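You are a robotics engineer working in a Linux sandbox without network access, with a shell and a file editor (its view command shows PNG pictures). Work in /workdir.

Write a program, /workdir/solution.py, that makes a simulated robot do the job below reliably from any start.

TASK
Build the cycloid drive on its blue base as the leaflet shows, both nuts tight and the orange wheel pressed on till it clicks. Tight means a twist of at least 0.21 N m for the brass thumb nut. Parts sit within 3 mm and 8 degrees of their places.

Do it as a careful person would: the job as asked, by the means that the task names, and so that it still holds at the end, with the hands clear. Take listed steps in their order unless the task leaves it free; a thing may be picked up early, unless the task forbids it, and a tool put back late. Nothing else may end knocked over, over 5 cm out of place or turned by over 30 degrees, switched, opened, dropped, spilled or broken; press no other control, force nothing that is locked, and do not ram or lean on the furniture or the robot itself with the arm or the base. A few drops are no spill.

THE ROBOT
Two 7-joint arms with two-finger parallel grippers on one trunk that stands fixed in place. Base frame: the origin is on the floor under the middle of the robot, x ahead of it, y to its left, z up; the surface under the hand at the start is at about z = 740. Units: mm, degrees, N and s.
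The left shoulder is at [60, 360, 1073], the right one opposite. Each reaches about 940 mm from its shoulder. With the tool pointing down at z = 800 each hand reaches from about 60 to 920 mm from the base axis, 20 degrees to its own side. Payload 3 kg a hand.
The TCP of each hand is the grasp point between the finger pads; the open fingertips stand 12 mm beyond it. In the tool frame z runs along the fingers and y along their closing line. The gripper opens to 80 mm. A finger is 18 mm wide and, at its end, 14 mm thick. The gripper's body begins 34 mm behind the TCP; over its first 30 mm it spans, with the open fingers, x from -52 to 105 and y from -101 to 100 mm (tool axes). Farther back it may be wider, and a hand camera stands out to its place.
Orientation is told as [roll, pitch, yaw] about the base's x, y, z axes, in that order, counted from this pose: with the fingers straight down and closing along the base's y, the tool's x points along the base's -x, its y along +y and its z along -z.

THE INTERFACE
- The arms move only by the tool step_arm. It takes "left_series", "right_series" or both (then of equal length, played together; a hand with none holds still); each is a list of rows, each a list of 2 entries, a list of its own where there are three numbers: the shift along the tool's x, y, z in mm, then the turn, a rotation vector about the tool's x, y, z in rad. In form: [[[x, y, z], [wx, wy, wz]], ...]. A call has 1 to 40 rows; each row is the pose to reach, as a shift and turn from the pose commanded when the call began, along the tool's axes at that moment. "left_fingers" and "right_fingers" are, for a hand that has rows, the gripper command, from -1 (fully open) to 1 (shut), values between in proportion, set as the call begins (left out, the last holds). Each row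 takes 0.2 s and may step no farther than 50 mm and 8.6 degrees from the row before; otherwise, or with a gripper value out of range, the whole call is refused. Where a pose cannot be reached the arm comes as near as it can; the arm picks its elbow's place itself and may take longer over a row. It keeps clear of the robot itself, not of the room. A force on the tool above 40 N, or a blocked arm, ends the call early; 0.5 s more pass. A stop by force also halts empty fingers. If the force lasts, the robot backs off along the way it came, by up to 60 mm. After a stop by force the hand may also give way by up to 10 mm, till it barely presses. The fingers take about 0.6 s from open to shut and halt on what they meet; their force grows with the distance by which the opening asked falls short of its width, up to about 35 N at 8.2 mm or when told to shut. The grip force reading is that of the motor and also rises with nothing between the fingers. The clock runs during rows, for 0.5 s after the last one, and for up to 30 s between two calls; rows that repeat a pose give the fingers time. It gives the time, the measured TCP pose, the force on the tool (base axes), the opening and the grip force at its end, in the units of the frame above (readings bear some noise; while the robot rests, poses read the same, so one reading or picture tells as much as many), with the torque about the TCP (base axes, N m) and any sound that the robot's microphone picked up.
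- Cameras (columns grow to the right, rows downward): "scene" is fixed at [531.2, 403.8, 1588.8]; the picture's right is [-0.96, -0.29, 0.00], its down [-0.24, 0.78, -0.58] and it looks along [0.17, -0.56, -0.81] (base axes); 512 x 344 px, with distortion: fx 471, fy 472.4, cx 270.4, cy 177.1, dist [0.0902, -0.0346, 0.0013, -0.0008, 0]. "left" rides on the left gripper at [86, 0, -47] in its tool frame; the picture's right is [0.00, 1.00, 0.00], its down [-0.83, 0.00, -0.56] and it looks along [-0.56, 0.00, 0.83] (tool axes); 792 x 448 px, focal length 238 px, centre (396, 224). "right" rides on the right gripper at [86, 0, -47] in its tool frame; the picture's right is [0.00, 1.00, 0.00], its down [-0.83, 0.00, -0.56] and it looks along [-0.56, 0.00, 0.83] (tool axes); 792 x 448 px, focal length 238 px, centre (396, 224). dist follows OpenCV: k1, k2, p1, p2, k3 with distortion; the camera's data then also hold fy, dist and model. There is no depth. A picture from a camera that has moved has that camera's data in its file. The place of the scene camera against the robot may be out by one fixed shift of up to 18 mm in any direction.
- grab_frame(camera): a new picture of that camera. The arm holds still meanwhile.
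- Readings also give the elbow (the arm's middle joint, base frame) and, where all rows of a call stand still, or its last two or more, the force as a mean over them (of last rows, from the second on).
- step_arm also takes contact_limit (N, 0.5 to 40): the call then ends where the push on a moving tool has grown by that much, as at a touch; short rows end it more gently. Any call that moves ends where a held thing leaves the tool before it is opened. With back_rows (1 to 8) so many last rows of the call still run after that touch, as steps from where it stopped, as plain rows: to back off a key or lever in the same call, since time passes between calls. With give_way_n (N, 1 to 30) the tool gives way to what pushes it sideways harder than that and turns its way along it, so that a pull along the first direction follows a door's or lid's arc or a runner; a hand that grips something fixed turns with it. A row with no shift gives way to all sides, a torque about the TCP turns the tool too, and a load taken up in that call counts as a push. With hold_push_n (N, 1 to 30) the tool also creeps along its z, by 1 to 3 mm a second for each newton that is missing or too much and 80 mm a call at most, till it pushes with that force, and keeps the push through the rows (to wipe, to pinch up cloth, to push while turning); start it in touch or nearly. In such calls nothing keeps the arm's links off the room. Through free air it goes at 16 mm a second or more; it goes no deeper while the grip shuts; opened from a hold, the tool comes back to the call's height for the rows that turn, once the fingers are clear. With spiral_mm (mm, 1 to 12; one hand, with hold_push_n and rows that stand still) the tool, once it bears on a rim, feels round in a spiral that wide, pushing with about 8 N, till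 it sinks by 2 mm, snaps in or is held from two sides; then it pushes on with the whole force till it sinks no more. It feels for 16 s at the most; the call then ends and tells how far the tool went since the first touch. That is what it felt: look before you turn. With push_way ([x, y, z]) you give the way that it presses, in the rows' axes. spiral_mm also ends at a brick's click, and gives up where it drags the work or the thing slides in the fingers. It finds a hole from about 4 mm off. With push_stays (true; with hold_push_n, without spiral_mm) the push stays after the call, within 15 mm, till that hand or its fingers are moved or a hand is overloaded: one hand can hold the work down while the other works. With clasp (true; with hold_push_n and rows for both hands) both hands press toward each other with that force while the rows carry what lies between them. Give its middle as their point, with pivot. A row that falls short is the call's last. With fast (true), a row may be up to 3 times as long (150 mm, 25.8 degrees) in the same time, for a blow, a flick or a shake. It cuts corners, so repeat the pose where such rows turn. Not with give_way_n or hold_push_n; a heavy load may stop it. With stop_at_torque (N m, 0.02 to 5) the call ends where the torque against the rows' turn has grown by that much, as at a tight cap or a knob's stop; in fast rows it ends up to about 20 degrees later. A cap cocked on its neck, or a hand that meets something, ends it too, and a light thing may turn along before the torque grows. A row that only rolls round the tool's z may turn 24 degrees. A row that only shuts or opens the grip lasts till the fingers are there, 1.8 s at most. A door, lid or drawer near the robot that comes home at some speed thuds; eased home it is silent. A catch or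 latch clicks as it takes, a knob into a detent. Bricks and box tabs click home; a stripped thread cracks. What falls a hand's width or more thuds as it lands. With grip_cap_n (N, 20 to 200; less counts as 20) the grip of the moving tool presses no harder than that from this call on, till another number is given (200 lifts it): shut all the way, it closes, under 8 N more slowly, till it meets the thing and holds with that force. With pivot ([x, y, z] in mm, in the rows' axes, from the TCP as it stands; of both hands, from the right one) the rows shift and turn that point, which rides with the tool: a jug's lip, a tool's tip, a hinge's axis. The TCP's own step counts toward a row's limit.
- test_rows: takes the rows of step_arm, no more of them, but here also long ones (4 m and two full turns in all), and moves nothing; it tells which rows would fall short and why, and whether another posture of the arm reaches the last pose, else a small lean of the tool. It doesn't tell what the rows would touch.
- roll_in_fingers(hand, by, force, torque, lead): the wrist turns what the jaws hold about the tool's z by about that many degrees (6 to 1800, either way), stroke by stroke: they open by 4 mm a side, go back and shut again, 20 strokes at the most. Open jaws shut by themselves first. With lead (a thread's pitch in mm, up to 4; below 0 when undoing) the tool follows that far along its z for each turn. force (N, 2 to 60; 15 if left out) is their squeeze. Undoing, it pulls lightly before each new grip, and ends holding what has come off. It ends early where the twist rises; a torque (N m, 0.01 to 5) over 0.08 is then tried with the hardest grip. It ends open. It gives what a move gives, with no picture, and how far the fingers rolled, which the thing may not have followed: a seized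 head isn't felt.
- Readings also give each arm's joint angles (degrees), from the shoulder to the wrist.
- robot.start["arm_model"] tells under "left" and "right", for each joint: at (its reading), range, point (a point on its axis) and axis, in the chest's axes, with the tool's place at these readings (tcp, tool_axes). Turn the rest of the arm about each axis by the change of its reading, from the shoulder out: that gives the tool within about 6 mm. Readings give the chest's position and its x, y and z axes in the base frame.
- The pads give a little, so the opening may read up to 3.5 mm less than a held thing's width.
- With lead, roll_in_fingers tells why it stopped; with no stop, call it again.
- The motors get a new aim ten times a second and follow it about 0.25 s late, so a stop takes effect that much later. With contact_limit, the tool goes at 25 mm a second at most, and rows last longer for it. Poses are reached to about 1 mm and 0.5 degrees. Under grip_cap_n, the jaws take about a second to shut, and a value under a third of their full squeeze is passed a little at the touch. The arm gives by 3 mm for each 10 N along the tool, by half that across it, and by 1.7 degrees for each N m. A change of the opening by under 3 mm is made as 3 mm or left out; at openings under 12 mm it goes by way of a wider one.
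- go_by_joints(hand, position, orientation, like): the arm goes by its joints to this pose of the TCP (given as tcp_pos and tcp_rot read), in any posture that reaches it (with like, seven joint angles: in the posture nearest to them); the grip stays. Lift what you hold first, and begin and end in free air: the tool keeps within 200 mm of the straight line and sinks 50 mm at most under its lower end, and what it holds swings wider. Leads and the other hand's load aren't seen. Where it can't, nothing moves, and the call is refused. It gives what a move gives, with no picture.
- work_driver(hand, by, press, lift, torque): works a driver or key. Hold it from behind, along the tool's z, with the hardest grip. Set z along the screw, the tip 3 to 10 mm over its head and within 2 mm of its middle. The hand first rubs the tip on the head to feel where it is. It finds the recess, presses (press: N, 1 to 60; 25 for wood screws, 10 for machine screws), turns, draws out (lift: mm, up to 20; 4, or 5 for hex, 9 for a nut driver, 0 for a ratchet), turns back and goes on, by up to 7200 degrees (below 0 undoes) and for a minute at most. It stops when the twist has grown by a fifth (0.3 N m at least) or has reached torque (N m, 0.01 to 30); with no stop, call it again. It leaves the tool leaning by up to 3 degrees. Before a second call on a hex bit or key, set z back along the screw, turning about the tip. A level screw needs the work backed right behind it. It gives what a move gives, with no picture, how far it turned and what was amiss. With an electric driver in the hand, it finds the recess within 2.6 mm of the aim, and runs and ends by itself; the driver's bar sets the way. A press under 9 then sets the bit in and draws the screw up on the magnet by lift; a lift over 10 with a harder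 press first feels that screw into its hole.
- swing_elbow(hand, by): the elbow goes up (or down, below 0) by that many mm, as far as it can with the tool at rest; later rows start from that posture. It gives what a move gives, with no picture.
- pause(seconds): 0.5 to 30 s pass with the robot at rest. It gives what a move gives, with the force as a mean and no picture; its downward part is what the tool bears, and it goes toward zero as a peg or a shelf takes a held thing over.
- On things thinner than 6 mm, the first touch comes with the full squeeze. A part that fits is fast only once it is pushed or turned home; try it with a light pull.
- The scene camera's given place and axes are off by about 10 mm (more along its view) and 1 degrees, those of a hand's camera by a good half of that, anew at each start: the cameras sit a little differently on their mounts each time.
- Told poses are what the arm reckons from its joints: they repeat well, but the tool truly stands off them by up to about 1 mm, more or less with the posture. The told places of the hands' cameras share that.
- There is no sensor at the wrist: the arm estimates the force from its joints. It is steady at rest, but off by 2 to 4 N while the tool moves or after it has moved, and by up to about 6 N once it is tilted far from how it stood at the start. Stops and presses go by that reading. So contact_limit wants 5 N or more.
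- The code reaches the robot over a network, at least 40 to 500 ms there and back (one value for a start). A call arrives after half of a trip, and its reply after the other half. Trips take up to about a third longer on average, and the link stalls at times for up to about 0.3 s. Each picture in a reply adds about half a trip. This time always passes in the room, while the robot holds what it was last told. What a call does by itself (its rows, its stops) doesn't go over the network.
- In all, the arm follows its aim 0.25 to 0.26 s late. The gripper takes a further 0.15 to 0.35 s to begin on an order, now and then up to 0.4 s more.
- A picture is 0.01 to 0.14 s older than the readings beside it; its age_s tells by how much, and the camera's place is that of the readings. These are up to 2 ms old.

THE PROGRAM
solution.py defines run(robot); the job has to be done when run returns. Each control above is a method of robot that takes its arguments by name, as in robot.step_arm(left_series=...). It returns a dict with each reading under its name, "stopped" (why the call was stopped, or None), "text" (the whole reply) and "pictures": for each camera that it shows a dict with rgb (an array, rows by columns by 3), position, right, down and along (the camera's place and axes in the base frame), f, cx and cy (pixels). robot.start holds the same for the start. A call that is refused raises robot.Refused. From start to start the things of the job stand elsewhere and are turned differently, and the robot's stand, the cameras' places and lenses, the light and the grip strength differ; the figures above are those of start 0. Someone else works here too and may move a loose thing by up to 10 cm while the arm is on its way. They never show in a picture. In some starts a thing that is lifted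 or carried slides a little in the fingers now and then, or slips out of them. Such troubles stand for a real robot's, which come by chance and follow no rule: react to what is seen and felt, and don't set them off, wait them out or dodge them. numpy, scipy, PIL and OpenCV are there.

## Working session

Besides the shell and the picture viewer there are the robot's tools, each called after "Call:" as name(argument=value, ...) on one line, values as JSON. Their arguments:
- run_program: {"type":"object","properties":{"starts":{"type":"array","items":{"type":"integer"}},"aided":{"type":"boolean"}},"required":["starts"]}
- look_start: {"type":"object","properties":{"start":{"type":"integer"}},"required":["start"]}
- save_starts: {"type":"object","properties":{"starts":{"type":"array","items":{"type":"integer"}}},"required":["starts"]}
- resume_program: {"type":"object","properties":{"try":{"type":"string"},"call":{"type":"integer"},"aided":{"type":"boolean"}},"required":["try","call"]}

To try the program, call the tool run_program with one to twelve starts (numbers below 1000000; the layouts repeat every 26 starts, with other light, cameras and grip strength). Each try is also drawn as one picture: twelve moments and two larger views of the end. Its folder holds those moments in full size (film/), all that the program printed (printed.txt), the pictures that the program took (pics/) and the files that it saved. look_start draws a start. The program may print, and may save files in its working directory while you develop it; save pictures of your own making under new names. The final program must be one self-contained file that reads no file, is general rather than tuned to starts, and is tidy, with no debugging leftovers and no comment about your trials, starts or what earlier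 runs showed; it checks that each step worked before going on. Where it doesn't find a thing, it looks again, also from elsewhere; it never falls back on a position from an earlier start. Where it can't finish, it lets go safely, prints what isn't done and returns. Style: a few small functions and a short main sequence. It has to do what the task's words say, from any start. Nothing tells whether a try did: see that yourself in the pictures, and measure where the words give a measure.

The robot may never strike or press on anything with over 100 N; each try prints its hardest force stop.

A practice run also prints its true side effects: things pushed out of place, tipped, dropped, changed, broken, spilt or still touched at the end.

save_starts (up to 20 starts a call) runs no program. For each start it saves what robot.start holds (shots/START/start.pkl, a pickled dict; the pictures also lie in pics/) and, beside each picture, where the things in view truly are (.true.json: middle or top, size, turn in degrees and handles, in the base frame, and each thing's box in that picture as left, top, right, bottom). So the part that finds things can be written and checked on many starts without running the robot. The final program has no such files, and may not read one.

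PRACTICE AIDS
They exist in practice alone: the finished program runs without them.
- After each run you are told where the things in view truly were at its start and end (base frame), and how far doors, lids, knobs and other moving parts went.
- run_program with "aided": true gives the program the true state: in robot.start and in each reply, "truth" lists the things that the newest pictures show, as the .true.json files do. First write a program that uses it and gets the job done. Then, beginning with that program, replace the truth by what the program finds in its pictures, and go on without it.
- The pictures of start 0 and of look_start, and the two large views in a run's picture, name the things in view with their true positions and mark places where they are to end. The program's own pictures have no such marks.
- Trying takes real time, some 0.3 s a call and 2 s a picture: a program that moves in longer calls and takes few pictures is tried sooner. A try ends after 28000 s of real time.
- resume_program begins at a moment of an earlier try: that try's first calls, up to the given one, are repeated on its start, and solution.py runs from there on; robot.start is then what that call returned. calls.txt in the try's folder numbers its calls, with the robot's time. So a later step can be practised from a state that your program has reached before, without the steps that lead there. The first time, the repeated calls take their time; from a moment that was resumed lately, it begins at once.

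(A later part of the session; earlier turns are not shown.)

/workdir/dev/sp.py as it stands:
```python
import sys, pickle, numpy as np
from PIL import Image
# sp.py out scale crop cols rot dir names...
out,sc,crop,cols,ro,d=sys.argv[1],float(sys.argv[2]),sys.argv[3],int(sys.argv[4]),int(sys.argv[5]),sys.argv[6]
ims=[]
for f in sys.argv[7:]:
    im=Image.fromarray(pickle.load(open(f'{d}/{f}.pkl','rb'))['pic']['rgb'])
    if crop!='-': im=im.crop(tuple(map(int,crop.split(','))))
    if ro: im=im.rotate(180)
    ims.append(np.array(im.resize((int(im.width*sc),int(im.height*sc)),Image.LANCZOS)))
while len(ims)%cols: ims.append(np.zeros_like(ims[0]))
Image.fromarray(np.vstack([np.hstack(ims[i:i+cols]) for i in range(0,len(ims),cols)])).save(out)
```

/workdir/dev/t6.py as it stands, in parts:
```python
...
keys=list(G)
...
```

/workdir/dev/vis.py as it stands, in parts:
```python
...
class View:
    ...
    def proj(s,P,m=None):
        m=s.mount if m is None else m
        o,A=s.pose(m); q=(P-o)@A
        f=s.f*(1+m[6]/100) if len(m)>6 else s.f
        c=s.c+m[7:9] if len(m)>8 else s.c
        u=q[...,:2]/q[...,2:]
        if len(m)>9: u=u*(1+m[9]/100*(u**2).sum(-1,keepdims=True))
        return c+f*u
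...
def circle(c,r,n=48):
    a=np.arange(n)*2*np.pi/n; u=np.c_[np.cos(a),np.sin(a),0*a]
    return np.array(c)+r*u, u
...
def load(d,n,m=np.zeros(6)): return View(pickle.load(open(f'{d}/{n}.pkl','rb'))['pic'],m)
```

View /workdir/pics/a.png

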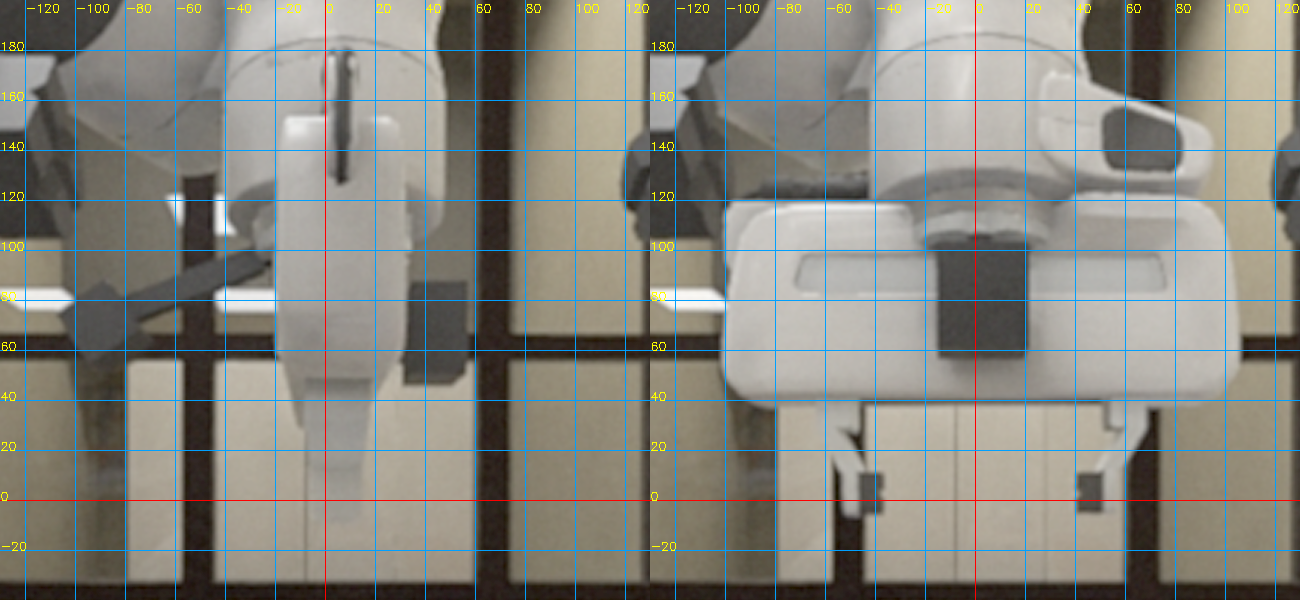

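```bash
cd /workdir; cat dev/t6.py; echo ------; cat dev/t11.py; python - <<'E'
import pickle,numpy as np
for s in range(0,26,2):
    d=pickle.load(open(f'shots/{s}/start.pkl','rb'))
    p=d['pictures']['right']; q=d['pictures']['left']
    print(s,p['f'],p['cx'],p['cy'],p.get('dist'),q['f'],q.get('dist'),d['right_tcp_pos'],d['right_tcp_rot'],d['chest position'])
print(d.keys())
E
```

```text
import sys; sys.path.insert(0,'dev')
from vis import *
np.set_printoptions(precision=2,suppress=True,linewidth=200)
from PIL import Image
names=[('runs/004_start0',n) for n in ['base_top2','base_a0','base_a90','base_a180','cam_top']]+[('runs/005_start0',f'b{i}') for i in range(14)]
V=[load(*n) for n in names]
G=dict(bx=790,by=-125,yaw=0,zt=796,th=8,R1=57,R2=12,L=70,Rp=46,zp=810.5,rp=4,zr=762.5,rr=9,zs=814)
keys=list(G)
exec(open('dev/t5.py').read().split('keys=list(G)')[1].split('x=np.r_')[0])
def blue(v):
    u=View.__new__(View); u.__dict__=dict(v.__dict__); i=v.img; b=(i[...,2]-i[...,0])/(i.sum(2)+30)*200; u.img=np.dstack([b,b,b]); return u
B=[blue(v) for v in V]
x=np.array([G[k] for k in keys],float); m=np.array([0.8,-0.6,-6.5,0.1,-0.3,0.3]); dm=np.zeros((len(V),6))
for it,reach in enumerate((5,5,4,4,3,3,3,3,2,2,2,2,2,1.5,1.5,1.5,1.5,1.5,1.5)):
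    n=len(x)+6+6*len(V); H=np.zeros((n,n)); b=np.zeros(n); res=[]
    for i,(v,d) in enumerate(zip(V,dm)):
        g=dict(zip(keys,x)); P,N=model(g,v.o); q,nn,w=seek(v,P,N,reach,m+d); k=len(P)-72; q[:k],nn[:k],w[:k]=seek(B[i],P[:k],N[:k],reach,m+d)
        w*=~((q[:,1]>295)&(abs(q[:,0]-396)>85))
        far=((P[:,:2]-v.o[:2])*N[:,:2]).sum(1)/np.linalg.norm(P-v.o,axis=1)
        w[len(P)-72-81:]*=far[len(P)-72-81:]<0.45; w[-72:]=0
        f=lambda x,m:((v.proj(model(dict(zip(keys,x)),v.o)[0],m)-q)*nn).sum(1)
        r=f(x,m+d); J=np.zeros((len(r),n))
        for j in range(len(x)): e=np.zeros(len(x)); e[j]=1e-4; J[:,j]=np.clip((f(x+e,m+d)-r)/1e-4,-20,20)
        for j in range(6): e=np.zeros(6); e[j]=1e-4; J[:,len(x)+j]=J[:,len(x)+6+6*i+j]=(f(x,m+d+e)-r)/1e-4
        W=w/(1+(r/(0.2*reach))**2); H+=J.T@(J*W[:,None]); b+=J.T@(W*r); res+=list(abs(r[w>0.5]))
    pw=np.tile(1/np.array([.5,.5,.5,.1,.1,.1])**2,len(V))*(0.1 if it>3 else 5); k=len(x)+6
    H[k:,k:]+=np.diag(pw); b[k:]+=pw*dm.ravel()
    s=-np.linalg.solve(H+1e-6*np.eye(n),b); x+=s[:len(x)]; m+=s[len(x):k]; dm+=s[k:].reshape(-1,6)
    print({k:round(float(v),2) for k,v in zip(keys,x)},m,round(np.median(res),3))
g=dict(zip(keys,x))
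for nme,v,d in zip(names,V,dm): print(nme[1],d,'world',v.A@d[:3],v.A@d[3:])
pickle.dump((names,g,m,dm),open('dev/ba0.pkl','wb'))
ims=[]
for i in (0,1,8,9):
    v,d=V[i],dm[i]
    im=cv2.resize(v.rgb,None,fx=2.5,fy=2.5,interpolation=cv2.INTER_CUBIC)
    for p in v.proj(model(g,v.o)[0],m+d): cv2.circle(im,tuple(np.round((p+.5)*2.5-.5).astype(int).tolist()),1,(255,0,0),-1)
    ims.append(im[170:850,590:1390])
Image.fromarray(np.vstack([np.hstack(ims[i:i+2]) for i in (0,2)])).save('pics/a.png')
------
import sys; sys.path.insert(0,'dev')
from vis import *
np.set_printoptions(precision=2,suppress=True,linewidth=200)
from PIL import Image
A='runs/004_start0'
m=np.array([2.88,-0.19,-5.83,0.1,-0.46,0.53])
t=np.radians(34.2)
def toolview(n):
    v=load(A,n,m); v.o=np.array([86.,0,-47]); v.A=np.array([[0,1,0],[-np.cos(t),0,-np.sin(t)],[-np.sin(t),0,np.cos(t)]]).T; return v
def seek2(v,p,q,reach):
    tt=q-p; n=np.c_[tt[:,1],-tt[:,0]]; n/=np.linalg.norm(n,axis=1,keepdims=True)
    k=np.arange(-reach-0.5,reach+0.51,0.25); q=p[:,None]+k[None,:,None]*n[:,None]
    pr=np.stack([map_coordinates(v.img[...,c],[q[...,1],q[...,0]],order=1,mode='nearest') for c in range(3)],-1)
    g=np.linalg.norm(pr[:,4:]-pr[:,:-4],axis=2); kk=k[2:-2]
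    i=np.argmax(g*np.exp(-0.5*(kk/reach)**2),1); r=np.arange(len(p))
    w=np.clip(g-0.6*g[r,i][:,None],0,None)*(abs(kk[None]-kk[i][:,None])<1.3)
    d=(w*kk).sum(1)/(w.sum(1)+1e-9)
    return p+d[:,None]*n,n,np.clip(g[r,i]/25,0,1)
views=[('nut_far',80),('base_top2',80),('cbear_top',80),('own20',20.1),('own0',0)]
V=[(toolview(n),o) for n,o in views]
# params: w near x, far x, tip z, top z, y at tip, y at top(near), y seam near, y seam far, outer y tip, outer y top, knee y, knee z, cam x
x=np.array([8.8,-8.4,10.8,-5.3,9,9.3,7.9,7.9,14.2,14.2, 0.])
def segs(x):
    xn,xf,zt,zp,y1,y2,y3,y4,y5,y6,cx=x
    return [((xn,2,zt),(xn,7,zt)),((xn,y1,zt-2),(xn,y2,zp+1.5)),((xn-1.5,y3,zp),(xf+1.5,y4,zp)),((xf,1.5,zp),(xf,6.5,zp)),((xn,y5,zt-2),(xn,y6,zp+1.5))]
def pts(x,o):
    P=[];Q=[]
    for a,b in segs(x):
        for s in (1,-1):
            f=np.linspace(0,1,10)[:,None]; p=np.array(a)*(1-f)+np.array(b)*f; q=p+0.01*(np.array(b)-a)
            P.append((p+[0,o/2,0])*[1,s,1]+[0,x[-1],0]); Q.append((q+[0,o/2,0])*[1,s,1]+[0,x[-1],0])
    return np.vstack(P),np.vstack(Q)
x=np.r_[x[:-1],m[3:],0]
def un(x): return np.r_[x[:10],x[-1]],np.r_[m[:3],x[10:13]]
for re in (4,3,2,1.5,1.5):
    g,mm=un(x); obs=[seek2(v,*[v.proj(p,mm) for p in pts(g,o)],re) for v,o in V]
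    def f(x):
        g,mm=un(x); return np.concatenate([((v.proj(pts(g,o)[0],mm)-q)*n).sum(1)*w for (v,o),(q,n,w) in zip(V,obs)]+[(x[10:13]-m[3:])*[100,100,0.1]])
    r=least_squares(f,x,loss='cauchy',f_scale=.3); x=r.x; print(x,np.median(abs(r.fun)))
print(r.fun[:-3].reshape(len(V),10,10).mean(2))
0 237.9 396.0 224.0 None 237.9 None [526.1, -189.1, 1024.7] [0.0, 0.0, -0.1] [-0.2, -0.0, 1073.0]
2 237.9 396.0 224.0 None 237.9 None [573.9, -243.5, 1066.6] [0.0, 0.1, 0.0] [0.0, 0.1, 1073.0]
4 237.9 396.0 224.0 None 237.9 None [481.0, -246.5, 1075.1] [0.0, 0.0, 0.0] [0.1, -0.1, 1073.0]
6 237.9 396.0 224.0 None 237.9 None [606.4, -322.9, 1029.7] [0.0, 0.0, 0.0] [0.2, -0.1, 1072.9]
8 237.9 396.0 224.0 None 237.9 None [505.2, -326.1, 1012.5] [0.0, 0.0, -0.1] [-0.2, -0.2, 1073.0]
10 237.9 396.0 224.0 None 237.9 None [490.9, -237.3, 1099.8] [0.0, -0.1, 0.0] [0.1, 0.0, 1073.2]
12 237.9 396.0 224.0 None 237.9 None [602.9, -246.0, 1075.2] [0.0, 0.0, -0.1] [-0.0, -0.3, 1073.0]
14 237.9 396.0 224.0 None 237.9 None [577.3, -289.9, 1077.3] [0.0, 0.0, 0.0] [0.1, 0.2, 1073.1]
16 237.9 396.0 224.0 None 237.9 None [582.6, -349.3, 1027.8] [0.0, 0.0, -0.1] [0.1, -0.1, 1073.2]
18 237.9 396.0 224.0 None 237.9 None [536.0, -248.4, 1060.7] [0.0, 0.0, 0.0] [-0.0, -0.1, 1073.1]
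20 237.9 396.0 224.0 None 237.9 None [479.5, -245.8, 1100.3] [0.0, 0.0, -0.1] [-0.1, 0.0, 1073.0]
22 237.9 396.0 224.0 None 237.9 None [590.9, -199.9, 1068.6] [0.0, 0.1, -0.1] [-0.1, 0.0, 1073.1]
24 237.9 396.0 224.0 None 237.9 None [568.6, -285.3, 1098.3] [0.0, 0.0, 0.0] [-0.1, -0.0, 1073.0]
dict_keys(['stopped', 'text', 'time_s', 'left_tcp_pos', 'left_tcp_rot', 'left_ft_force', 'left_wrist_torque', 'left_opening', 'left_finger_force', 'left_joint angles', 'left_elbow', 'right_tcp_pos', 'right_tcp_rot', 'right_ft_force', 'right_wrist_torque', 'right_opening', 'right_finger_force', 'right_joint angles', 'right_elbow', 'chest position', 'chest axes', 'pictures', 'arm_model'])
```

```bash
cd /workdir; python - <<'E'
import pickle,json,numpy as np
n,g,m,dm=pickle.load(open('dev/ba0.pkl','rb')); print({k:round(float(v),2) for k,v in g.items()},m)
d=pickle.load(open('runs/007_start0/sv1.pkl','rb'))
seen={}
for f in ['sv0','sv1','sv2','sv3']:
    for t in pickle.load(open(f'runs/007_start0/{f}.pkl','rb'))['truth']: seen[t['name']]=t
for t in seen.values(): print({k:v for k,v in t.items() if k!='box'})
E
```

```text
{'bx': 789.16, 'by': -126.42, 'yaw': -0.3, 'zt': 795.27, 'th': 8.01, 'R1': 56.59, 'R2': 11.89, 'L': 69.77, 'Rp': 46.03, 'zp': 809.2, 'rp': 4.15, 'zr': 762.5, 'rr': 9.0, 'zs': 817.09} [ 2.87564274 -0.19047383 -5.82501406  0.03956701 -0.45528012  0.52792541]
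{'name': 'ring roller', 'centre': [793.0, 11.0, 755.0], 'size': [18.0, 17.0, 18.0], 'yaw': -90.0, 'tilt': 0, 'foot_top_z': [746.0, 764.0]}
{'name': 'bridge spacer', 'centre': [735.0, 63.0, 759.0], 'size': [16.0, 15.0, 26.0], 'yaw': -90.0, 'tilt': 0, 'foot_top_z': [746.0, 771.0]}
{'name': 'eccentric cam', 'centre': [735.0, 11.0, 755.0], 'size': [20.0, 20.0, 19.0], 'yaw': -90.0, 'tilt': 0, 'foot_top_z': [746.0, 765.0]}
{'name': 'cam bearing', 'centre': [635.0, 110.0, 754.0], 'size': [32.0, 31.0, 16.0], 'yaw': 180.0, 'tilt': 0, 'foot_top_z': [746.0, 762.0]}
{'name': 'lobed disc', 'centre': [841.0, -285.0, 755.0], 'size': [78.0, 75.0, 18.0], 'yaw': -63.0, 'tilt': 0, 'foot_top_z': [746.0, 764.0]}
{'name': 'output hub', 'centre': [734.0, -258.0, 771.0], 'size': [68.0, 66.0, 50.0], 'yaw': 2.0, 'tilt': 0, 'foot_top_z': [746.0, 796.0]}
{'name': 'bearing bridge', 'centre': [640.0, -125.0, 760.0], 'size': [163.0, 43.0, 8.0], 'yaw': -90.0, 'tilt': 0, 'foot_top_z': [756.0, 764.0]}
{'name': 'top bearing', 'centre': [600.0, -241.0, 751.0], 'size': [30.0, 29.0, 10.0], 'yaw': 93.0, 'tilt': 0, 'foot_top_z': [746.0, 756.0]}
{'name': 'brass thumb nut', 'centre': [670.0, 0.0, 753.0], 'size': [28.0, 27.0, 15.0], 'yaw': 180.0, 'tilt': 0, 'foot_top_z': [746.0, 761.0]}
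```

```bash
cd /workdir; cat > dev/lib1.py <<'E'
import numpy as np, pickle
from scipy.spatial.transform import Rotation as Rot
R0=np.diag([-1.,1,-1])
LOG=open('log.txt','w')
def log(*a): print(*a,file=LOG,flush=True)
def rot(r=0,p=0,y=0): return Rot.from_euler('xyz',[r,p,y],degrees=True).as_matrix()@R0
def att(az=0,tilt=0,spin=0): return Rot.from_euler('ZYZ',[az,-tilt,spin],degrees=True).as_matrix()@R0
class Arm:
    def __init__(s,robot,side):
        s.r=robot; s.side=side; s.last=robot.start; s.n=0
    @property
    def pos(s): return np.array(s.last[s.side+'_tcp_pos'],float)
    @property
    def R(s): return rot(*s.last[s.side+'_tcp_rot'])
    def rep(s,what):
        o=s.last; g=lambda k:o[s.side+'_'+k]
        extra=[l for l in o['text'].split('\n') if not l.startswith(('left_','right_','chest','time_s'))]
        log(what,'|',o['time_s'],g('tcp_pos'),g('tcp_rot'),'F',g('ft_force'),'T',g('wrist_torque'),'open',g('opening'),g('finger_force'),o['stopped'],extra)
    def go(s,pos=None,R=None,step=45,fingers=None,hold=0,**kw):
        p0,Rc=s.pos,s.R
        pos=p0 if pos is None else np.array(pos,float); R=Rc if R is None else R
        d=Rc.T@(pos-p0); w=Rot.from_matrix(Rc.T@R).as_rotvec()
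        n=int(max(1,np.ceil(np.linalg.norm(d)/step),np.ceil(np.degrees(np.linalg.norm(w))/8)))
        rows=[[list(d*k/n),list(w*k/n)] for k in range(1,n+1)]
        rows+=rows[-1:]*hold
        a={s.side+'_series':rows}
        if fingers is not None: a[s.side+'_fingers']=fingers
        s.last=s.r.step_arm(**a,**kw)
        s.rep(f'go {np.round(pos,1)} {fingers} {kw}')
        return s.last
    def fine(s,pos,R):
        for k in range(4):
            s.go(pos,R,hold=1)
            if np.linalg.norm((s.pos-pos)[:2])<0.25: break
    def grip(s,w,**kw): s.go(fingers=1-w/40,**kw)
    def z(s,z,**kw): s.go([*s.pos[:2],z],**kw)
    def snap(s,name,cam=None):
        o=s.r.grab_frame(camera=cam or s.side)
        pic=o['pictures'][cam or s.side]
        pickle.dump(dict(pic=pic,tcp=s.pos,R=s.R,truth=o.get('truth'),open=s.last[s.side+'_opening']),open(name+'.pkl','wb'))
        return o.get('truth')
B=np.array([789.2,-126.4,795.3]); OFF=np.array([-0.8,-1.4,-0.7])
def near(T,name,xy):
    c=[t for t in T if t['name']==name]; t=min(c,key=lambda t:np.hypot(t['centre'][0]-xy[0],t['centre'][1]-xy[1])); log(t); return t
def pick(a,name,xy,yaw,zg,w,tag):
    R=att(yaw); a.z(880); a.go([*xy,880],R,fingers=1-(w+10)/40)
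    t=near(a.snap(tag+'_0'),name,xy); p=np.array([*t['centre'][:2],746+zg])+OFF
    a.fine(p+[0,0,35],R); a.snap(tag+'_1'); a.go(p,R,step=10,contact_limit=10); a.fine(p,R); a.grip(0); a.z(880,step=25); return t
def put(a,xy,yaw,z0,z1,w,tag,lim=8):
    R=att(yaw); a.go([*xy,880],R); a.fine([*xy,B[2]+z0],R); a.snap(tag+'_2')
    a.go([*xy,B[2]+z1-2],R,step=2,contact_limit=lim); a.snap(tag+'_3')
def leave(a,w,tag):
    a.grip(w+8); a.z(880,step=20); a.snap(tag+'_4')
E
cat > dev/e1.py <<'E'
def run(robot):
    a=Arm(robot,'right'); l=Arm(robot,'left')
    l.go([450,430,1050],att()); a.last=l.last
    pick(a,'eccentric cam',(735,11),-60,14,20,'cam')
    put(a,B[:2]+[3.4,0],-60,45,14,20,'cam'); leave(a,20,'cam')
    pick(a,'cam bearing',(635,110),0,13,32,'cb')
    put(a,B[:2]+[3.4,0],0,45,13,32,'cb'); leave(a,32,'cb')
    print('ok')
E
cat dev/lib1.py dev/e1.py > solution.py
```

```text
(no output)
```

Call:
run_program(starts=[0], aided=true)

```text
start 0: the program ran to its end; ended at 60 s after 48 calls; force stops 0; side effects: none; picture: runs/008_start0/film.png
truly, at the start (base frame, mm): ring roller middle [845.0, 115.0, 755.0], turned -90.0 degrees; ring roller middle [845.0, 63.0, 755.0], turned -90.0 degrees; ring roller middle [845.0, 11.0, 755.0], turned -90.0 degrees; ring roller middle [793.0, 115.0, 755.0], turned -90.0 degrees; ring roller middle [793.0, 63.0, 755.0], turned -90.0 degrees; ring roller middle [793.0, 11.0, 755.0], turned -90.0 degrees; bridge spacer middle [735.0, 115.0, 759.0], turned -90.0 degrees; bridge spacer middle [735.0, 63.0, 759.0], turned -90.0 degrees; eccentric cam middle [735.0, 11.0, 755.0], turned -90.0 degrees; cam bearing middle [635.0, 110.0, 754.0], turned 180.0 degrees; lobed disc middle [841.0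, -285.0, 755.0], turned -63.0 degrees; output hub middle [734.0, -258.0, 771.0], turned 2.0 degrees; bearing bridge middle [640.0, -125.0, 760.0], turned -90.0 degrees; top bearing middle [600.0, -241.0, 751.0], turned 93.0 degrees; brass thumb nut middle [630.0, 50.0, 753.0], turned 180.0 degrees; brass thumb nut middle [670.0, 0.0, 753.0], turned 180.0 degrees
truly, at the end (base frame, mm): ring roller middle [845.0, 115.0, 755.0], turned -90.0 degrees; ring roller middle [845.0, 63.0, 755.0], turned -90.0 degrees; ring roller middle [845.0, 11.0, 755.0], turned -90.0 degrees; ring roller middle [793.0, 115.0, 755.0], turned -90.0 degrees; ring roller middle [793.0, 63.0, 755.0], turned -90.0 degrees; ring roller middle [793.0, 11.0, 755.0], turned -90.0 degrees; bridge spacer middle [735.0, 115.0, 759.0], turned -90.0 degrees; bridge spacer middle [735.0, 63.0, 759.0], turned -90.0 degrees; eccentric cam middle [794.0, -125.0, 805.0], turned -90.0 degrees; cam bearing middle [794.0, -125.0, 804.0], turned 180.0 degrees; lobed disc middle [841.0, -285.0, 755.0], turned -63.0 degrees; output hub middle [734.0, -258.0, 771.0], turned 2.0 degrees; bearing bridge middle [640.0, -125.0, 760.0], turned -90.0 degrees; top bearing middle [600.0, -241.0, 751.0], turned 93.0 degrees; brass thumb nut middle [630.0, 50.0, 753.0], turned 180.0 degrees; brass thumb nut middle [670.0, 0.0, 753.0], turned 180.0 degrees
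ok
```

```bash
cd /workdir; cut -c1-230 runs/008_start0/log.txt; python dev/sp.py pics/a.png 2 246,170,546,448 3 0 runs/008_start0 cam_2 cam_3 cam_4 cb_2 cb_3 cb_4
```

```text
go [ 450.  430. 1050.] None {} | 2.2 [450.9, 429.6, 1049.8] [0.0, 0.0, 0.0] F [-0.7, -0.9, 0.7] T [0.03, -0.02, 0.05] open 80.0 0.0 None ["left joints allow a turn about the tool's z of: [250.0, -180.0]"]
go [ 526.1 -189.1  880. ] None {} | 3.6 [526.2, -188.5, 880.9] [0.0, 0.0, -0.1] F [1.7, 0.2, 0.0] T [-0.01, 0.16, 0.04] open 80.0 0.0 None ["right joints allow a turn about the tool's z of: [100.0, -270.0]"]
go [735.  11. 880.] 0.25 {} | 6.5 [735.4, 10.0, 879.9] [-0.1, 0.0, -60.0] F [1.7, -1.1, -0.8] T [0.12, 0.21, 0.02] open 30.1 0.2 None ["right joints allow a turn about the tool's z of: [40.0, -310.0]"]
{'name': 'eccentric cam', 'centre': [735.0, 11.0, 755.0], 'size': [20.0, 20.0, 19.0], 'yaw': -90.0, 'tilt': 0, 'foot_top_z': [746.0, 765.0]}
go [734.2   9.6 794.3] None {} | 8.7 [733.6, 10.6, 793.2] [-0.1, 0.0, -60.0] F [0.5, -0.1, 0.0] T [0.08, 0.09, 0.1] open 30.1 0.0 None ["right joints allow a turn about the tool's z of: [40.0, -310.0]"]
go [734.2   9.6 794.3] None {} | 9.7 [734.8, 9.7, 794.4] [-0.1, 0.0, -60.0] F [0.1, -0.2, 0.2] T [0.07, 0.12, 0.07] open 30.1 0.1 None ["right joints allow a turn about the tool's z of: [40.0, -310.0]"]
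go [734.2   9.6 794.3] None {} | 10.7 [733.6, 9.4, 794.1] [0.4, -0.1, -60.0] F [0.1, -0.4, 0.1] T [0.13, 0.07, 0.01] open 30.1 0.1 None ["right joints allow a turn about the tool's z of: [40.0, -310.0]"]
go [734.2   9.6 794.3] None {} | 11.7 [733.9, 9.4, 794.5] [-0.1, 0.0, -60.0] F [0.1, -0.2, -0.2] T [0.1, 0.11, 0.01] open 30.1 0.1 None ["right joints allow a turn about the tool's z of: [40.0, -310.0]"]
go [734.2   9.6 759.3] None {'contact_limit': 10} | 13.9 [735.1, 9.6, 758.9] [-0.1, 0.0, -60.0] F [-0.2, 0.1, -0.7] T [-0.03, 0.03, 0.15] open 30.1 0.0 None ["right joints allow a turn about the tool's z of: [40.0, -310.0]"]
go [734.2   9.6 759.3] None {} | 14.9 [733.9, 9.4, 760.0] [-0.1, 0.0, -60.0] F [0.0, -0.3, -0.5] T [0.02, -0.02, 0.05] open 30.1 0.1 None ["right joints allow a turn about the tool's z of: [40.0, -310.0]"]
go [734.2   9.6 759.3] None {} | 15.9 [733.9, 9.5, 758.7] [-0.1, 0.0, -60.0] F [0.0, 0.0, -0.6] T [0.0, 0.02, 0.03] open 30.1 0.0 None ["right joints allow a turn about the tool's z of: [40.0, -310.0]"]
go [734.2   9.6 759.3] None {} | 16.9 [734.5, 9.4, 759.6] [0.3, -0.1, -60.0] F [0.8, -0.6, -0.3] T [0.01, 0.16, 0.01] open 30.1 0.0 None ["right joints allow a turn about the tool's z of: [40.0, -310.0]"]
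go [734.2   9.6 759.3] None {} | 17.9 [734.3, 10.5, 758.8] [0.0, 0.5, -60.0] F [1.4, -0.7, -0.7] T [0.02, 0.16, 0.02] open 30.1 0.0 None ["right joints allow a turn about the tool's z of: [40.0, -310.0]"]
go [734.3  10.5 758.8] 1.0 {} | 19.1 [733.5, 9.9, 759.3] [0.0, 0.1, -60.0] F [1.4, -0.4, -1.1] T [0.02, 0.2, 0.02] open 19.2 35.1 None ["right joints allow a turn about the tool's z of: [40.0, -310.0]"]
go [733.5   9.9 880. ] None {} | 20.8 [734.0, 10.1, 879.6] [-0.1, 0.1, -60.0] F [2.4, 0.6, -1.1] T [-0.08, 0.27, -0.11] open 19.2 35.7 None ["right joints allow a turn about the tool's z of: [40.0, -310.0]"]
go [ 792.6 -126.4  880. ] None {} | 22.9 [792.6, -125.8, 880.5] [-0.1, 0.1, -60.0] F [0.5, 0.1, -0.3] T [-0.07, -0.02, -0.14] open 19.2 35.0 None ["right joints allow a turn about the tool's z of: [50.0, -300.0]"]
go [ 792.6 -126.4  840.3] None {} | 24.7 [793.0, -127.2, 840.1] [0.2, 0.1, -60.0] F [1.0, 1.0, 0.1] T [-0.08, 0.16, -0.16] open 19.2 35.0 None ["right joints allow a turn about the tool's z of: [50.0, -300.0]"]
go [ 792.6 -126.4  840.3] None {} | 25.7 [792.8, -126.1, 840.0] [0.2, 0.1, -60.0] F [1.0, 0.8, 0.0] T [-0.06, 0.14, -0.16] open 19.2 34.7 None ["right joints allow a turn about the tool's z of: [50.0, -300.0]"]
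go [ 792.6 -126.4  840.3] None {} | 26.7 [793.0, -126.9, 839.8] [-0.4, -0.3, -60.0] F [0.6, 1.1, 0.0] T [-0.07, 0.17, -0.13] open 19.2 34.9 None ["right joints allow a turn about the tool's z of: [50.0, -300.0]"]
go [ 792.6 -126.4  840.3] None {} | 27.7 [792.9, -126.1, 841.1] [0.2, 0.1, -60.0] F [0.7, 0.7, -0.1] T [-0.08, 0.13, -0.1] open 19.2 34.4 None ["right joints allow a turn about the tool's z of: [50.0, -300.0]"]
go [ 792.6 -126.4  807.3] None {'contact_limit': 8} | 31.9 [792.6, -125.7, 809.1] [0.3, 0.0, -60.0] F [2.0, 1.5, 2.5] T [-0.07, 0.13, 0.08] open 19.2 35.2 None ["right joints allow a turn about the tool's z of: [50.0, -300.0]"]
go [ 792.6 -125.7  809.1] 0.30000000000000004 {} | 33.6 [791.7, -126.2, 807.7] [0.0, 0.1, -60.0] F [-1.0, 0.8, 1.8] T [-0.11, 0.07, 0.05] open 28.2 0.2 None ["right joints allow a turn about the tool's z of: [50.0, -300.0]"]
go [ 791.7 -126.2  880. ] None {} | 35.0 [791.7, -126.6, 879.2] [0.0, 0.1, -60.0] F [1.0, 0.3, -1.7] T [-0.02, 0.15, -0.09] open 28.2 0.0 None ["right joints allow a turn about the tool's z of: [50.0, -300.0]"]
go [ 791.7 -126.6  880. ] None {} | 36.0 [791.8, -126.2, 880.2] [0.0, 0.1, -60.0] F [1.2, 0.5, -1.2] T [-0.06, 0.15, -0.11] open 28.2 0.1 None ["right joints allow a turn about the tool's z of: [50.0, -300.0]"]
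go [635. 110. 880.] -0.050000000000000044 {} | 38.2 [636.0, 109.1, 880.1] [-0.1, -0.1, 0.1] F [1.5, -1.6, -0.1] T [0.06, 0.21, 0.01] open 42.2 0.0 None ["right joints allow a turn about the tool's z of: [90.0, -270.0]"]
{'name': 'cam bearing', 'centre': [635.0, 110.0, 754.0], 'size': [32.0, 31.0, 16.0], 'yaw': 180.0, 'tilt': 0, 'foot_top_z': [746.0, 762.0]}
go [634.2 108.6 793.3] None {} | 39.5 [633.1, 109.8, 792.3] [0.0, 0.1, -0.1] F [1.1, -0.1, -0.4] T [-0.09, 0.27, -0.03] open 42.2 0.0 None ["right joints allow a turn about the tool's z of: [90.0, -270.0]"]
go [634.2 108.6 793.3] None {} | 40.5 [634.6, 108.4, 794.1] [0.0, 0.1, -0.1] F [0.9, 0.6, -0.6] T [-0.18, 0.25, -0.13] open 42.2 0.0 None ["right joints allow a turn about the tool's z of: [90.0, -270.0]"]
go [634.2 108.6 793.3] None {} | 41.5 [633.6, 108.3, 792.8] [0.0, 0.1, -0.1] F [0.8, 0.9, -0.5] T [-0.18, 0.28, -0.05] open 42.2 0.1 None ["right joints allow a turn about the tool's z of: [90.0, -270.0]"]
go [634.2 108.6 793.3] None {} | 42.6 [634.4, 108.4, 793.3] [0.1, -0.3, 0.4] F [0.7, 0.2, -0.6] T [-0.06, 0.18, -0.14] open 42.2 0.0 None ["right joints allow a turn about the tool's z of: [90.0, -270.0]"]
go [634.2 108.6 758.3] None {'contact_limit': 10} | 44.8 [633.8, 108.4, 758.0] [0.0, -0.1, -0.2] F [0.5, -0.6, -0.3] T [0.1, 0.05, -0.02] open 42.2 0.1 None ["right joints allow a turn about the tool's z of: [90.0, -270.0]"]
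go [634.2 108.6 758.3] None {} | 45.8 [634.8, 109.3, 758.8] [-0.1, 0.3, -0.2] F [-0.2, -0.6, -0.2] T [-0.03, 0.06, -0.07] open 42.2 0.1 None ["right joints allow a turn about the tool's z of: [90.0, -270.0]"]
go [634.2 108.6 758.3] None {} | 46.8 [634.1, 108.8, 758.3] [0.0, -0.2, 0.3] F [0.3, -0.2, -0.3] T [0.04, 0.16, -0.02] open 42.2 0.1 None ["right joints allow a turn about the tool's z of: [90.0, -270.0]"]
go [634.1 108.8 758.3] 1.0 {} | 48.0 [634.1, 108.8, 758.3] [0.1, -0.2, 0.3] F [0.2, -0.2, -0.2] T [0.04, 0.14, -0.03] open 30.7 35.2 None ["right joints allow a turn about the tool's z of: [90.0, -270.0]"]
go [634.1 108.8 880. ] None {} | 49.8 [634.3, 108.2, 879.8] [0.0, -0.1, 0.2] F [0.0, -1.5, -1.4] T [0.17, 0.13, -0.03] open 30.7 34.7 None ["right joints allow a turn about the tool's z of: [90.0, -270.0]"]
go [ 792.6 -126.4  880. ] None {} | 51.8 [791.9, -126.2, 880.2] [0.1, -0.1, 0.0] F [0.0, 0.4, -1.4] T [0.05, -0.04, -0.05] open 30.7 35.3 None ["right joints allow a turn about the tool's z of: [110.0, -240.0]"]
go [ 792.6 -126.4  840.3] None {} | 52.8 [792.6, -126.4, 840.0] [0.1, -0.1, -0.1] F [1.0, 0.8, -1.3] T [-0.19, 0.09, -0.07] open 30.7 35.1 None ["right joints allow a turn about the tool's z of: [110.0, -240.0]"]
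go [ 792.6 -126.4  806.3] None {'contact_limit': 8} | 57.2 [792.9, -126.5, 810.9] [0.0, -0.1, -0.1] F [-0.4, -0.5, -0.4] T [0.05, 0.0, -0.02] open 30.7 34.5 stopped in row 17 (right hand): the force on the tool changed by as much 
go [ 792.9 -126.5  810.9] 0.0 {} | 58.5 [793.0, -126.5, 811.0] [0.0, -0.1, -0.1] F [0.0, -0.3, -0.3] T [0.05, 0.0, -0.02] open 40.6 0.0 None ["right joints allow a turn about the tool's z of: [110.0, -240.0]"]
go [ 793.  -126.5  880. ] None {} | 60.0 [792.9, -126.4, 879.4] [0.0, -0.1, -0.1] F [-0.4, 1.0, -0.2] T [-0.16, 0.04, -0.1] open 40.6 0.1 None ["right joints allow a turn about the tool's z of: [110.0, -240.0]"]
```

View /workdir/pics/a.png

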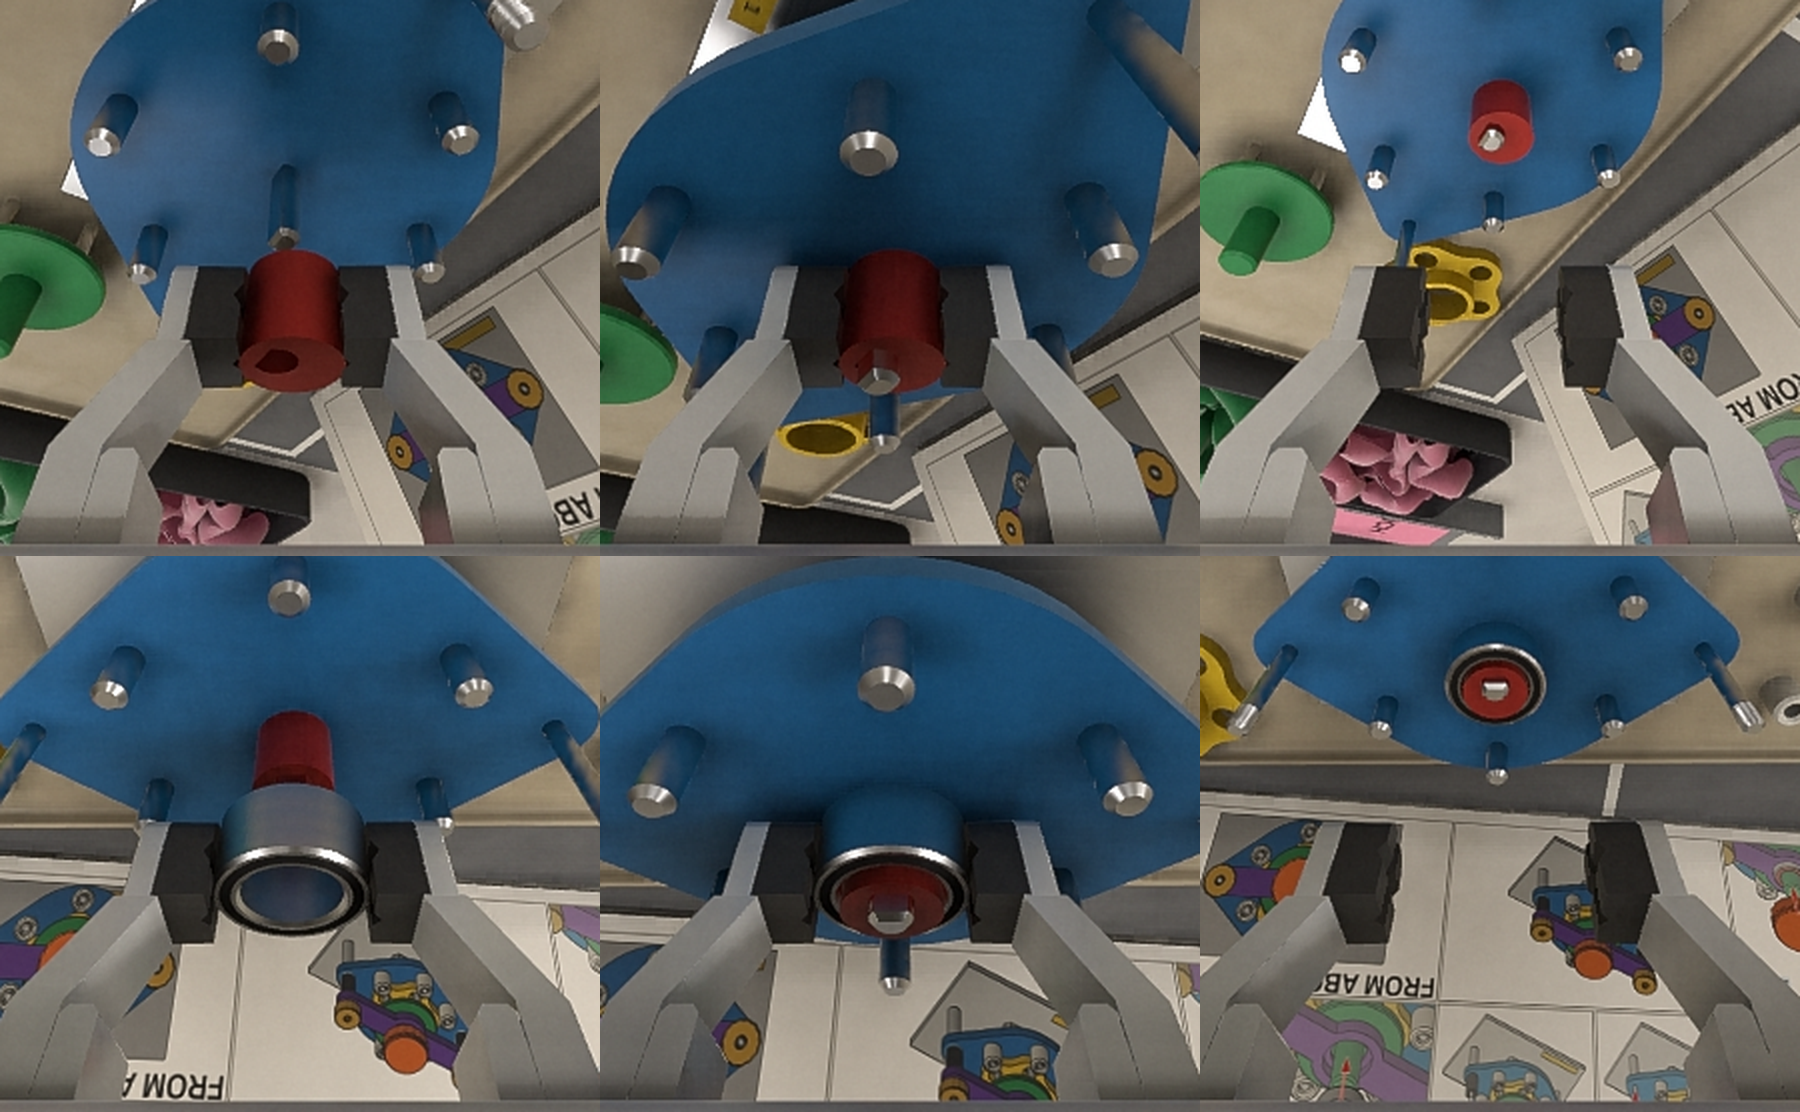

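```bash
cd /workdir; cat > dev/t15.py <<'E'
import sys; sys.path.insert(0,'dev')
from vis import *
from PIL import Image
np.set_printoptions(precision=1,suppress=True)
m=np.array([2.88,-0.19,-5.83,0.1,-0.46,0.53])
d=pickle.load(open('shots/0/start.pkl','rb'))['arm_model']['right']
for k in d: print(k,np.array(d[k]).round(2).tolist())
ims=[]
for D,n in [('runs/004_start0','hub_far'),('runs/007_start0','sv0'),('runs/007_start0','sv1'),('runs/008_start0','cam_4')]:
    v=load(D,n,m); T=[t for t in pickle.load(open(f'{D}/{n}.pkl','rb'))['truth'] if t['name']=='output hub'][0]; print(T)
    c=np.array([*T['centre'][:2],746])+[-.8,-1.4,-.7]
    p=v.proj(c+[0,0,20]); x0,y0=np.clip(p-70,0,[792-140,448-140]).astype(int)
    im=cv2.resize(v.rgb[y0:y0+140,x0:x0+140],None,fx=3,fy=3,interpolation=cv2.INTER_CUBIC)
    for k in range(5):
        a=np.radians(T['yaw']-90+72*k)
        for z in (0,5,10):
            q=(v.proj(c+[28.4*np.cos(a),28.4*np.sin(a),z])-[x0,y0]+.5)*3-.5; cv2.circle(im,tuple(q.round().astype(int).tolist()),1,(255,0,0),-1)
    ims.append(im)
Image.fromarray(np.hstack(ims)).save('pics/a.png')
E
python dev/t15.py; grep -h "stopped in" runs/008_start0/log.txt
```

```text
at [14.86, -5.53, 5.24, 132.27, 0.64, 53.25, 19.79]
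range [[-164.0, 164.0], [-99.0, 99.0], [-164.0, 164.0], [6.0, 174.0], [-164.0, 164.0], [-33.0, 179.0], [-209.0, 119.0]]
point [[60.0, -360.0, 0.0], [60.0, -360.0, 0.0], [30.6, -367.8, 314.5], [107.7, -339.5, 322.4], [443.5, -218.4, 158.7], [443.5, -218.4, 158.7], [526.3, -188.7, 51.6]]
axis [[0.0, 0.0, 1.0], [-0.26, 0.97, 0.0], [-0.09, -0.02, 1.0], [-0.34, 0.94, -0.01], [0.75, 0.27, -0.6], [-0.34, 0.94, 0.0], [-0.0, 0.0, -1.0]]
go [ 792.6 -126.4  806.3] None {'contact_limit': 8} | 57.2 [792.9, -126.5, 810.9] [0.0, -0.1, -0.1] F [-0.4, -0.5, -0.4] T [0.05, 0.0, -0.02] open 30.7 34.5 stopped in row 17 (right hand): the force on the tool changed by as much as was asked; the commanded pose now lies on the row's line, as far along as the tool got ["right joints allow a turn about the tool's z of: [110.0, -240.0]", "stopped in row 17 (right hand): the force on the tool changed by as much as was asked; the commanded pose now lies on the row's line, as far along as the tool got"]Traceback (most recent call last):
  File "/workdir/dev/t15.py", line 7, in <module>
    for k in d: print(k,np.array(d[k]).round(2).tolist())
                        ~~~~~~~~~~~~~~~~~~~~^^^
numpy._core._exceptions._UFuncOutputCastingError: Cannot cast ufunc 'multiply' output from dtype('float64') to dtype('bool') with casting rule 'same_kind'
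```

View /workdir/pics/a.png

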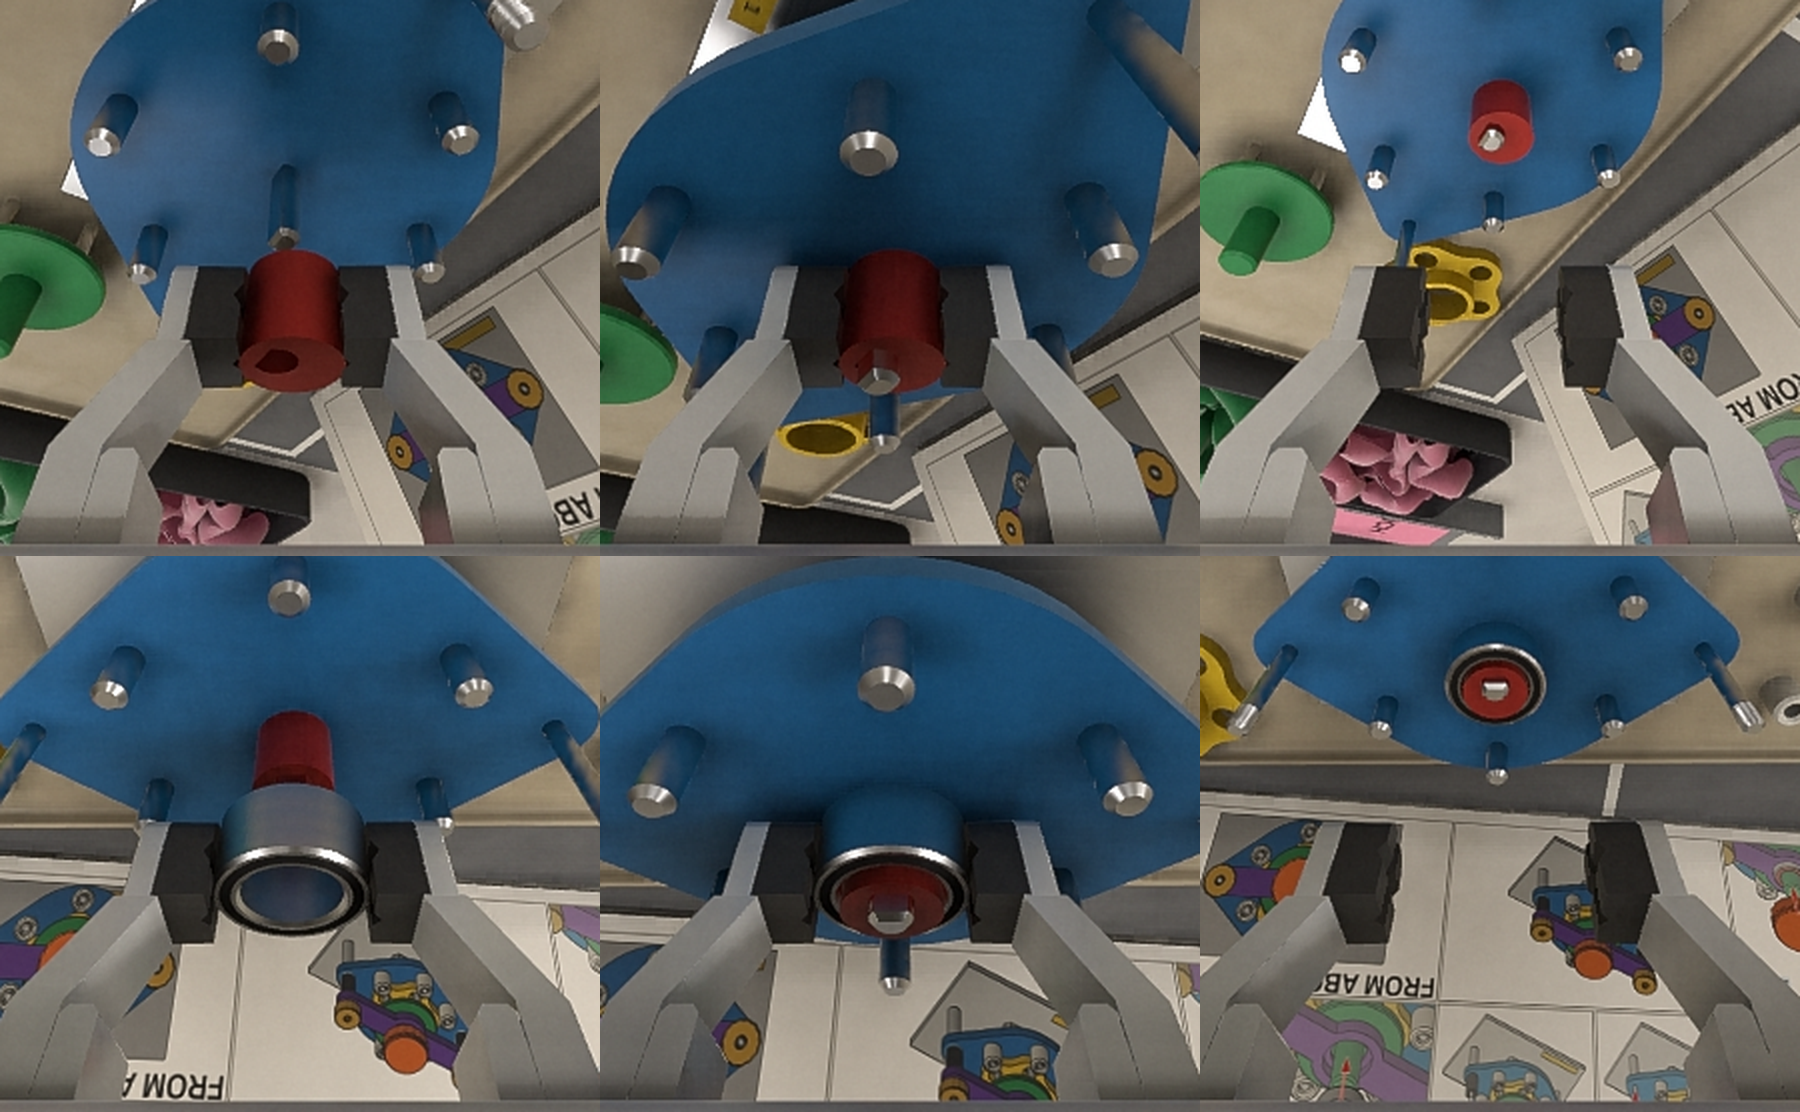

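```bash
cd /workdir; sed -i '/^for k in d/d' dev/t15.py; python dev/t15.py
```

```text
Traceback (most recent call last):
  File "/workdir/dev/t15.py", line 9, in <module>
    v=load(D,n,m); T=[t for t in pickle.load(open(f'{D}/{n}.pkl','rb'))['truth'] if t['name']=='output hub'][0]; print(T)
                                 ~~~~~~~~~~~~~~~~~~~~~~~~~~~~~~~~~~~~~~^^^^^^^^^
TypeError: 'NoneType' object is not iterable
```

```bash
cd /workdir; sed -i "s/('runs\/004_start0','hub_far'),//" dev/t15.py; python dev/t15.py
```

```text
{'name': 'output hub', 'centre': [734.0, -258.0, 771.0], 'size': [68.0, 66.0, 50.0], 'yaw': 2.0, 'tilt': 0, 'foot_top_z': [746.0, 796.0]}
{'name': 'output hub', 'centre': [734.0, -258.0, 771.0], 'size': [68.0, 66.0, 50.0], 'yaw': 2.0, 'tilt': 0, 'foot_top_z': [746.0, 796.0]}
{'name': 'output hub', 'centre': [734.0, -258.0, 771.0], 'size': [68.0, 66.0, 50.0], 'yaw': 2.0, 'tilt': 0, 'foot_top_z': [746.0, 796.0]}
```

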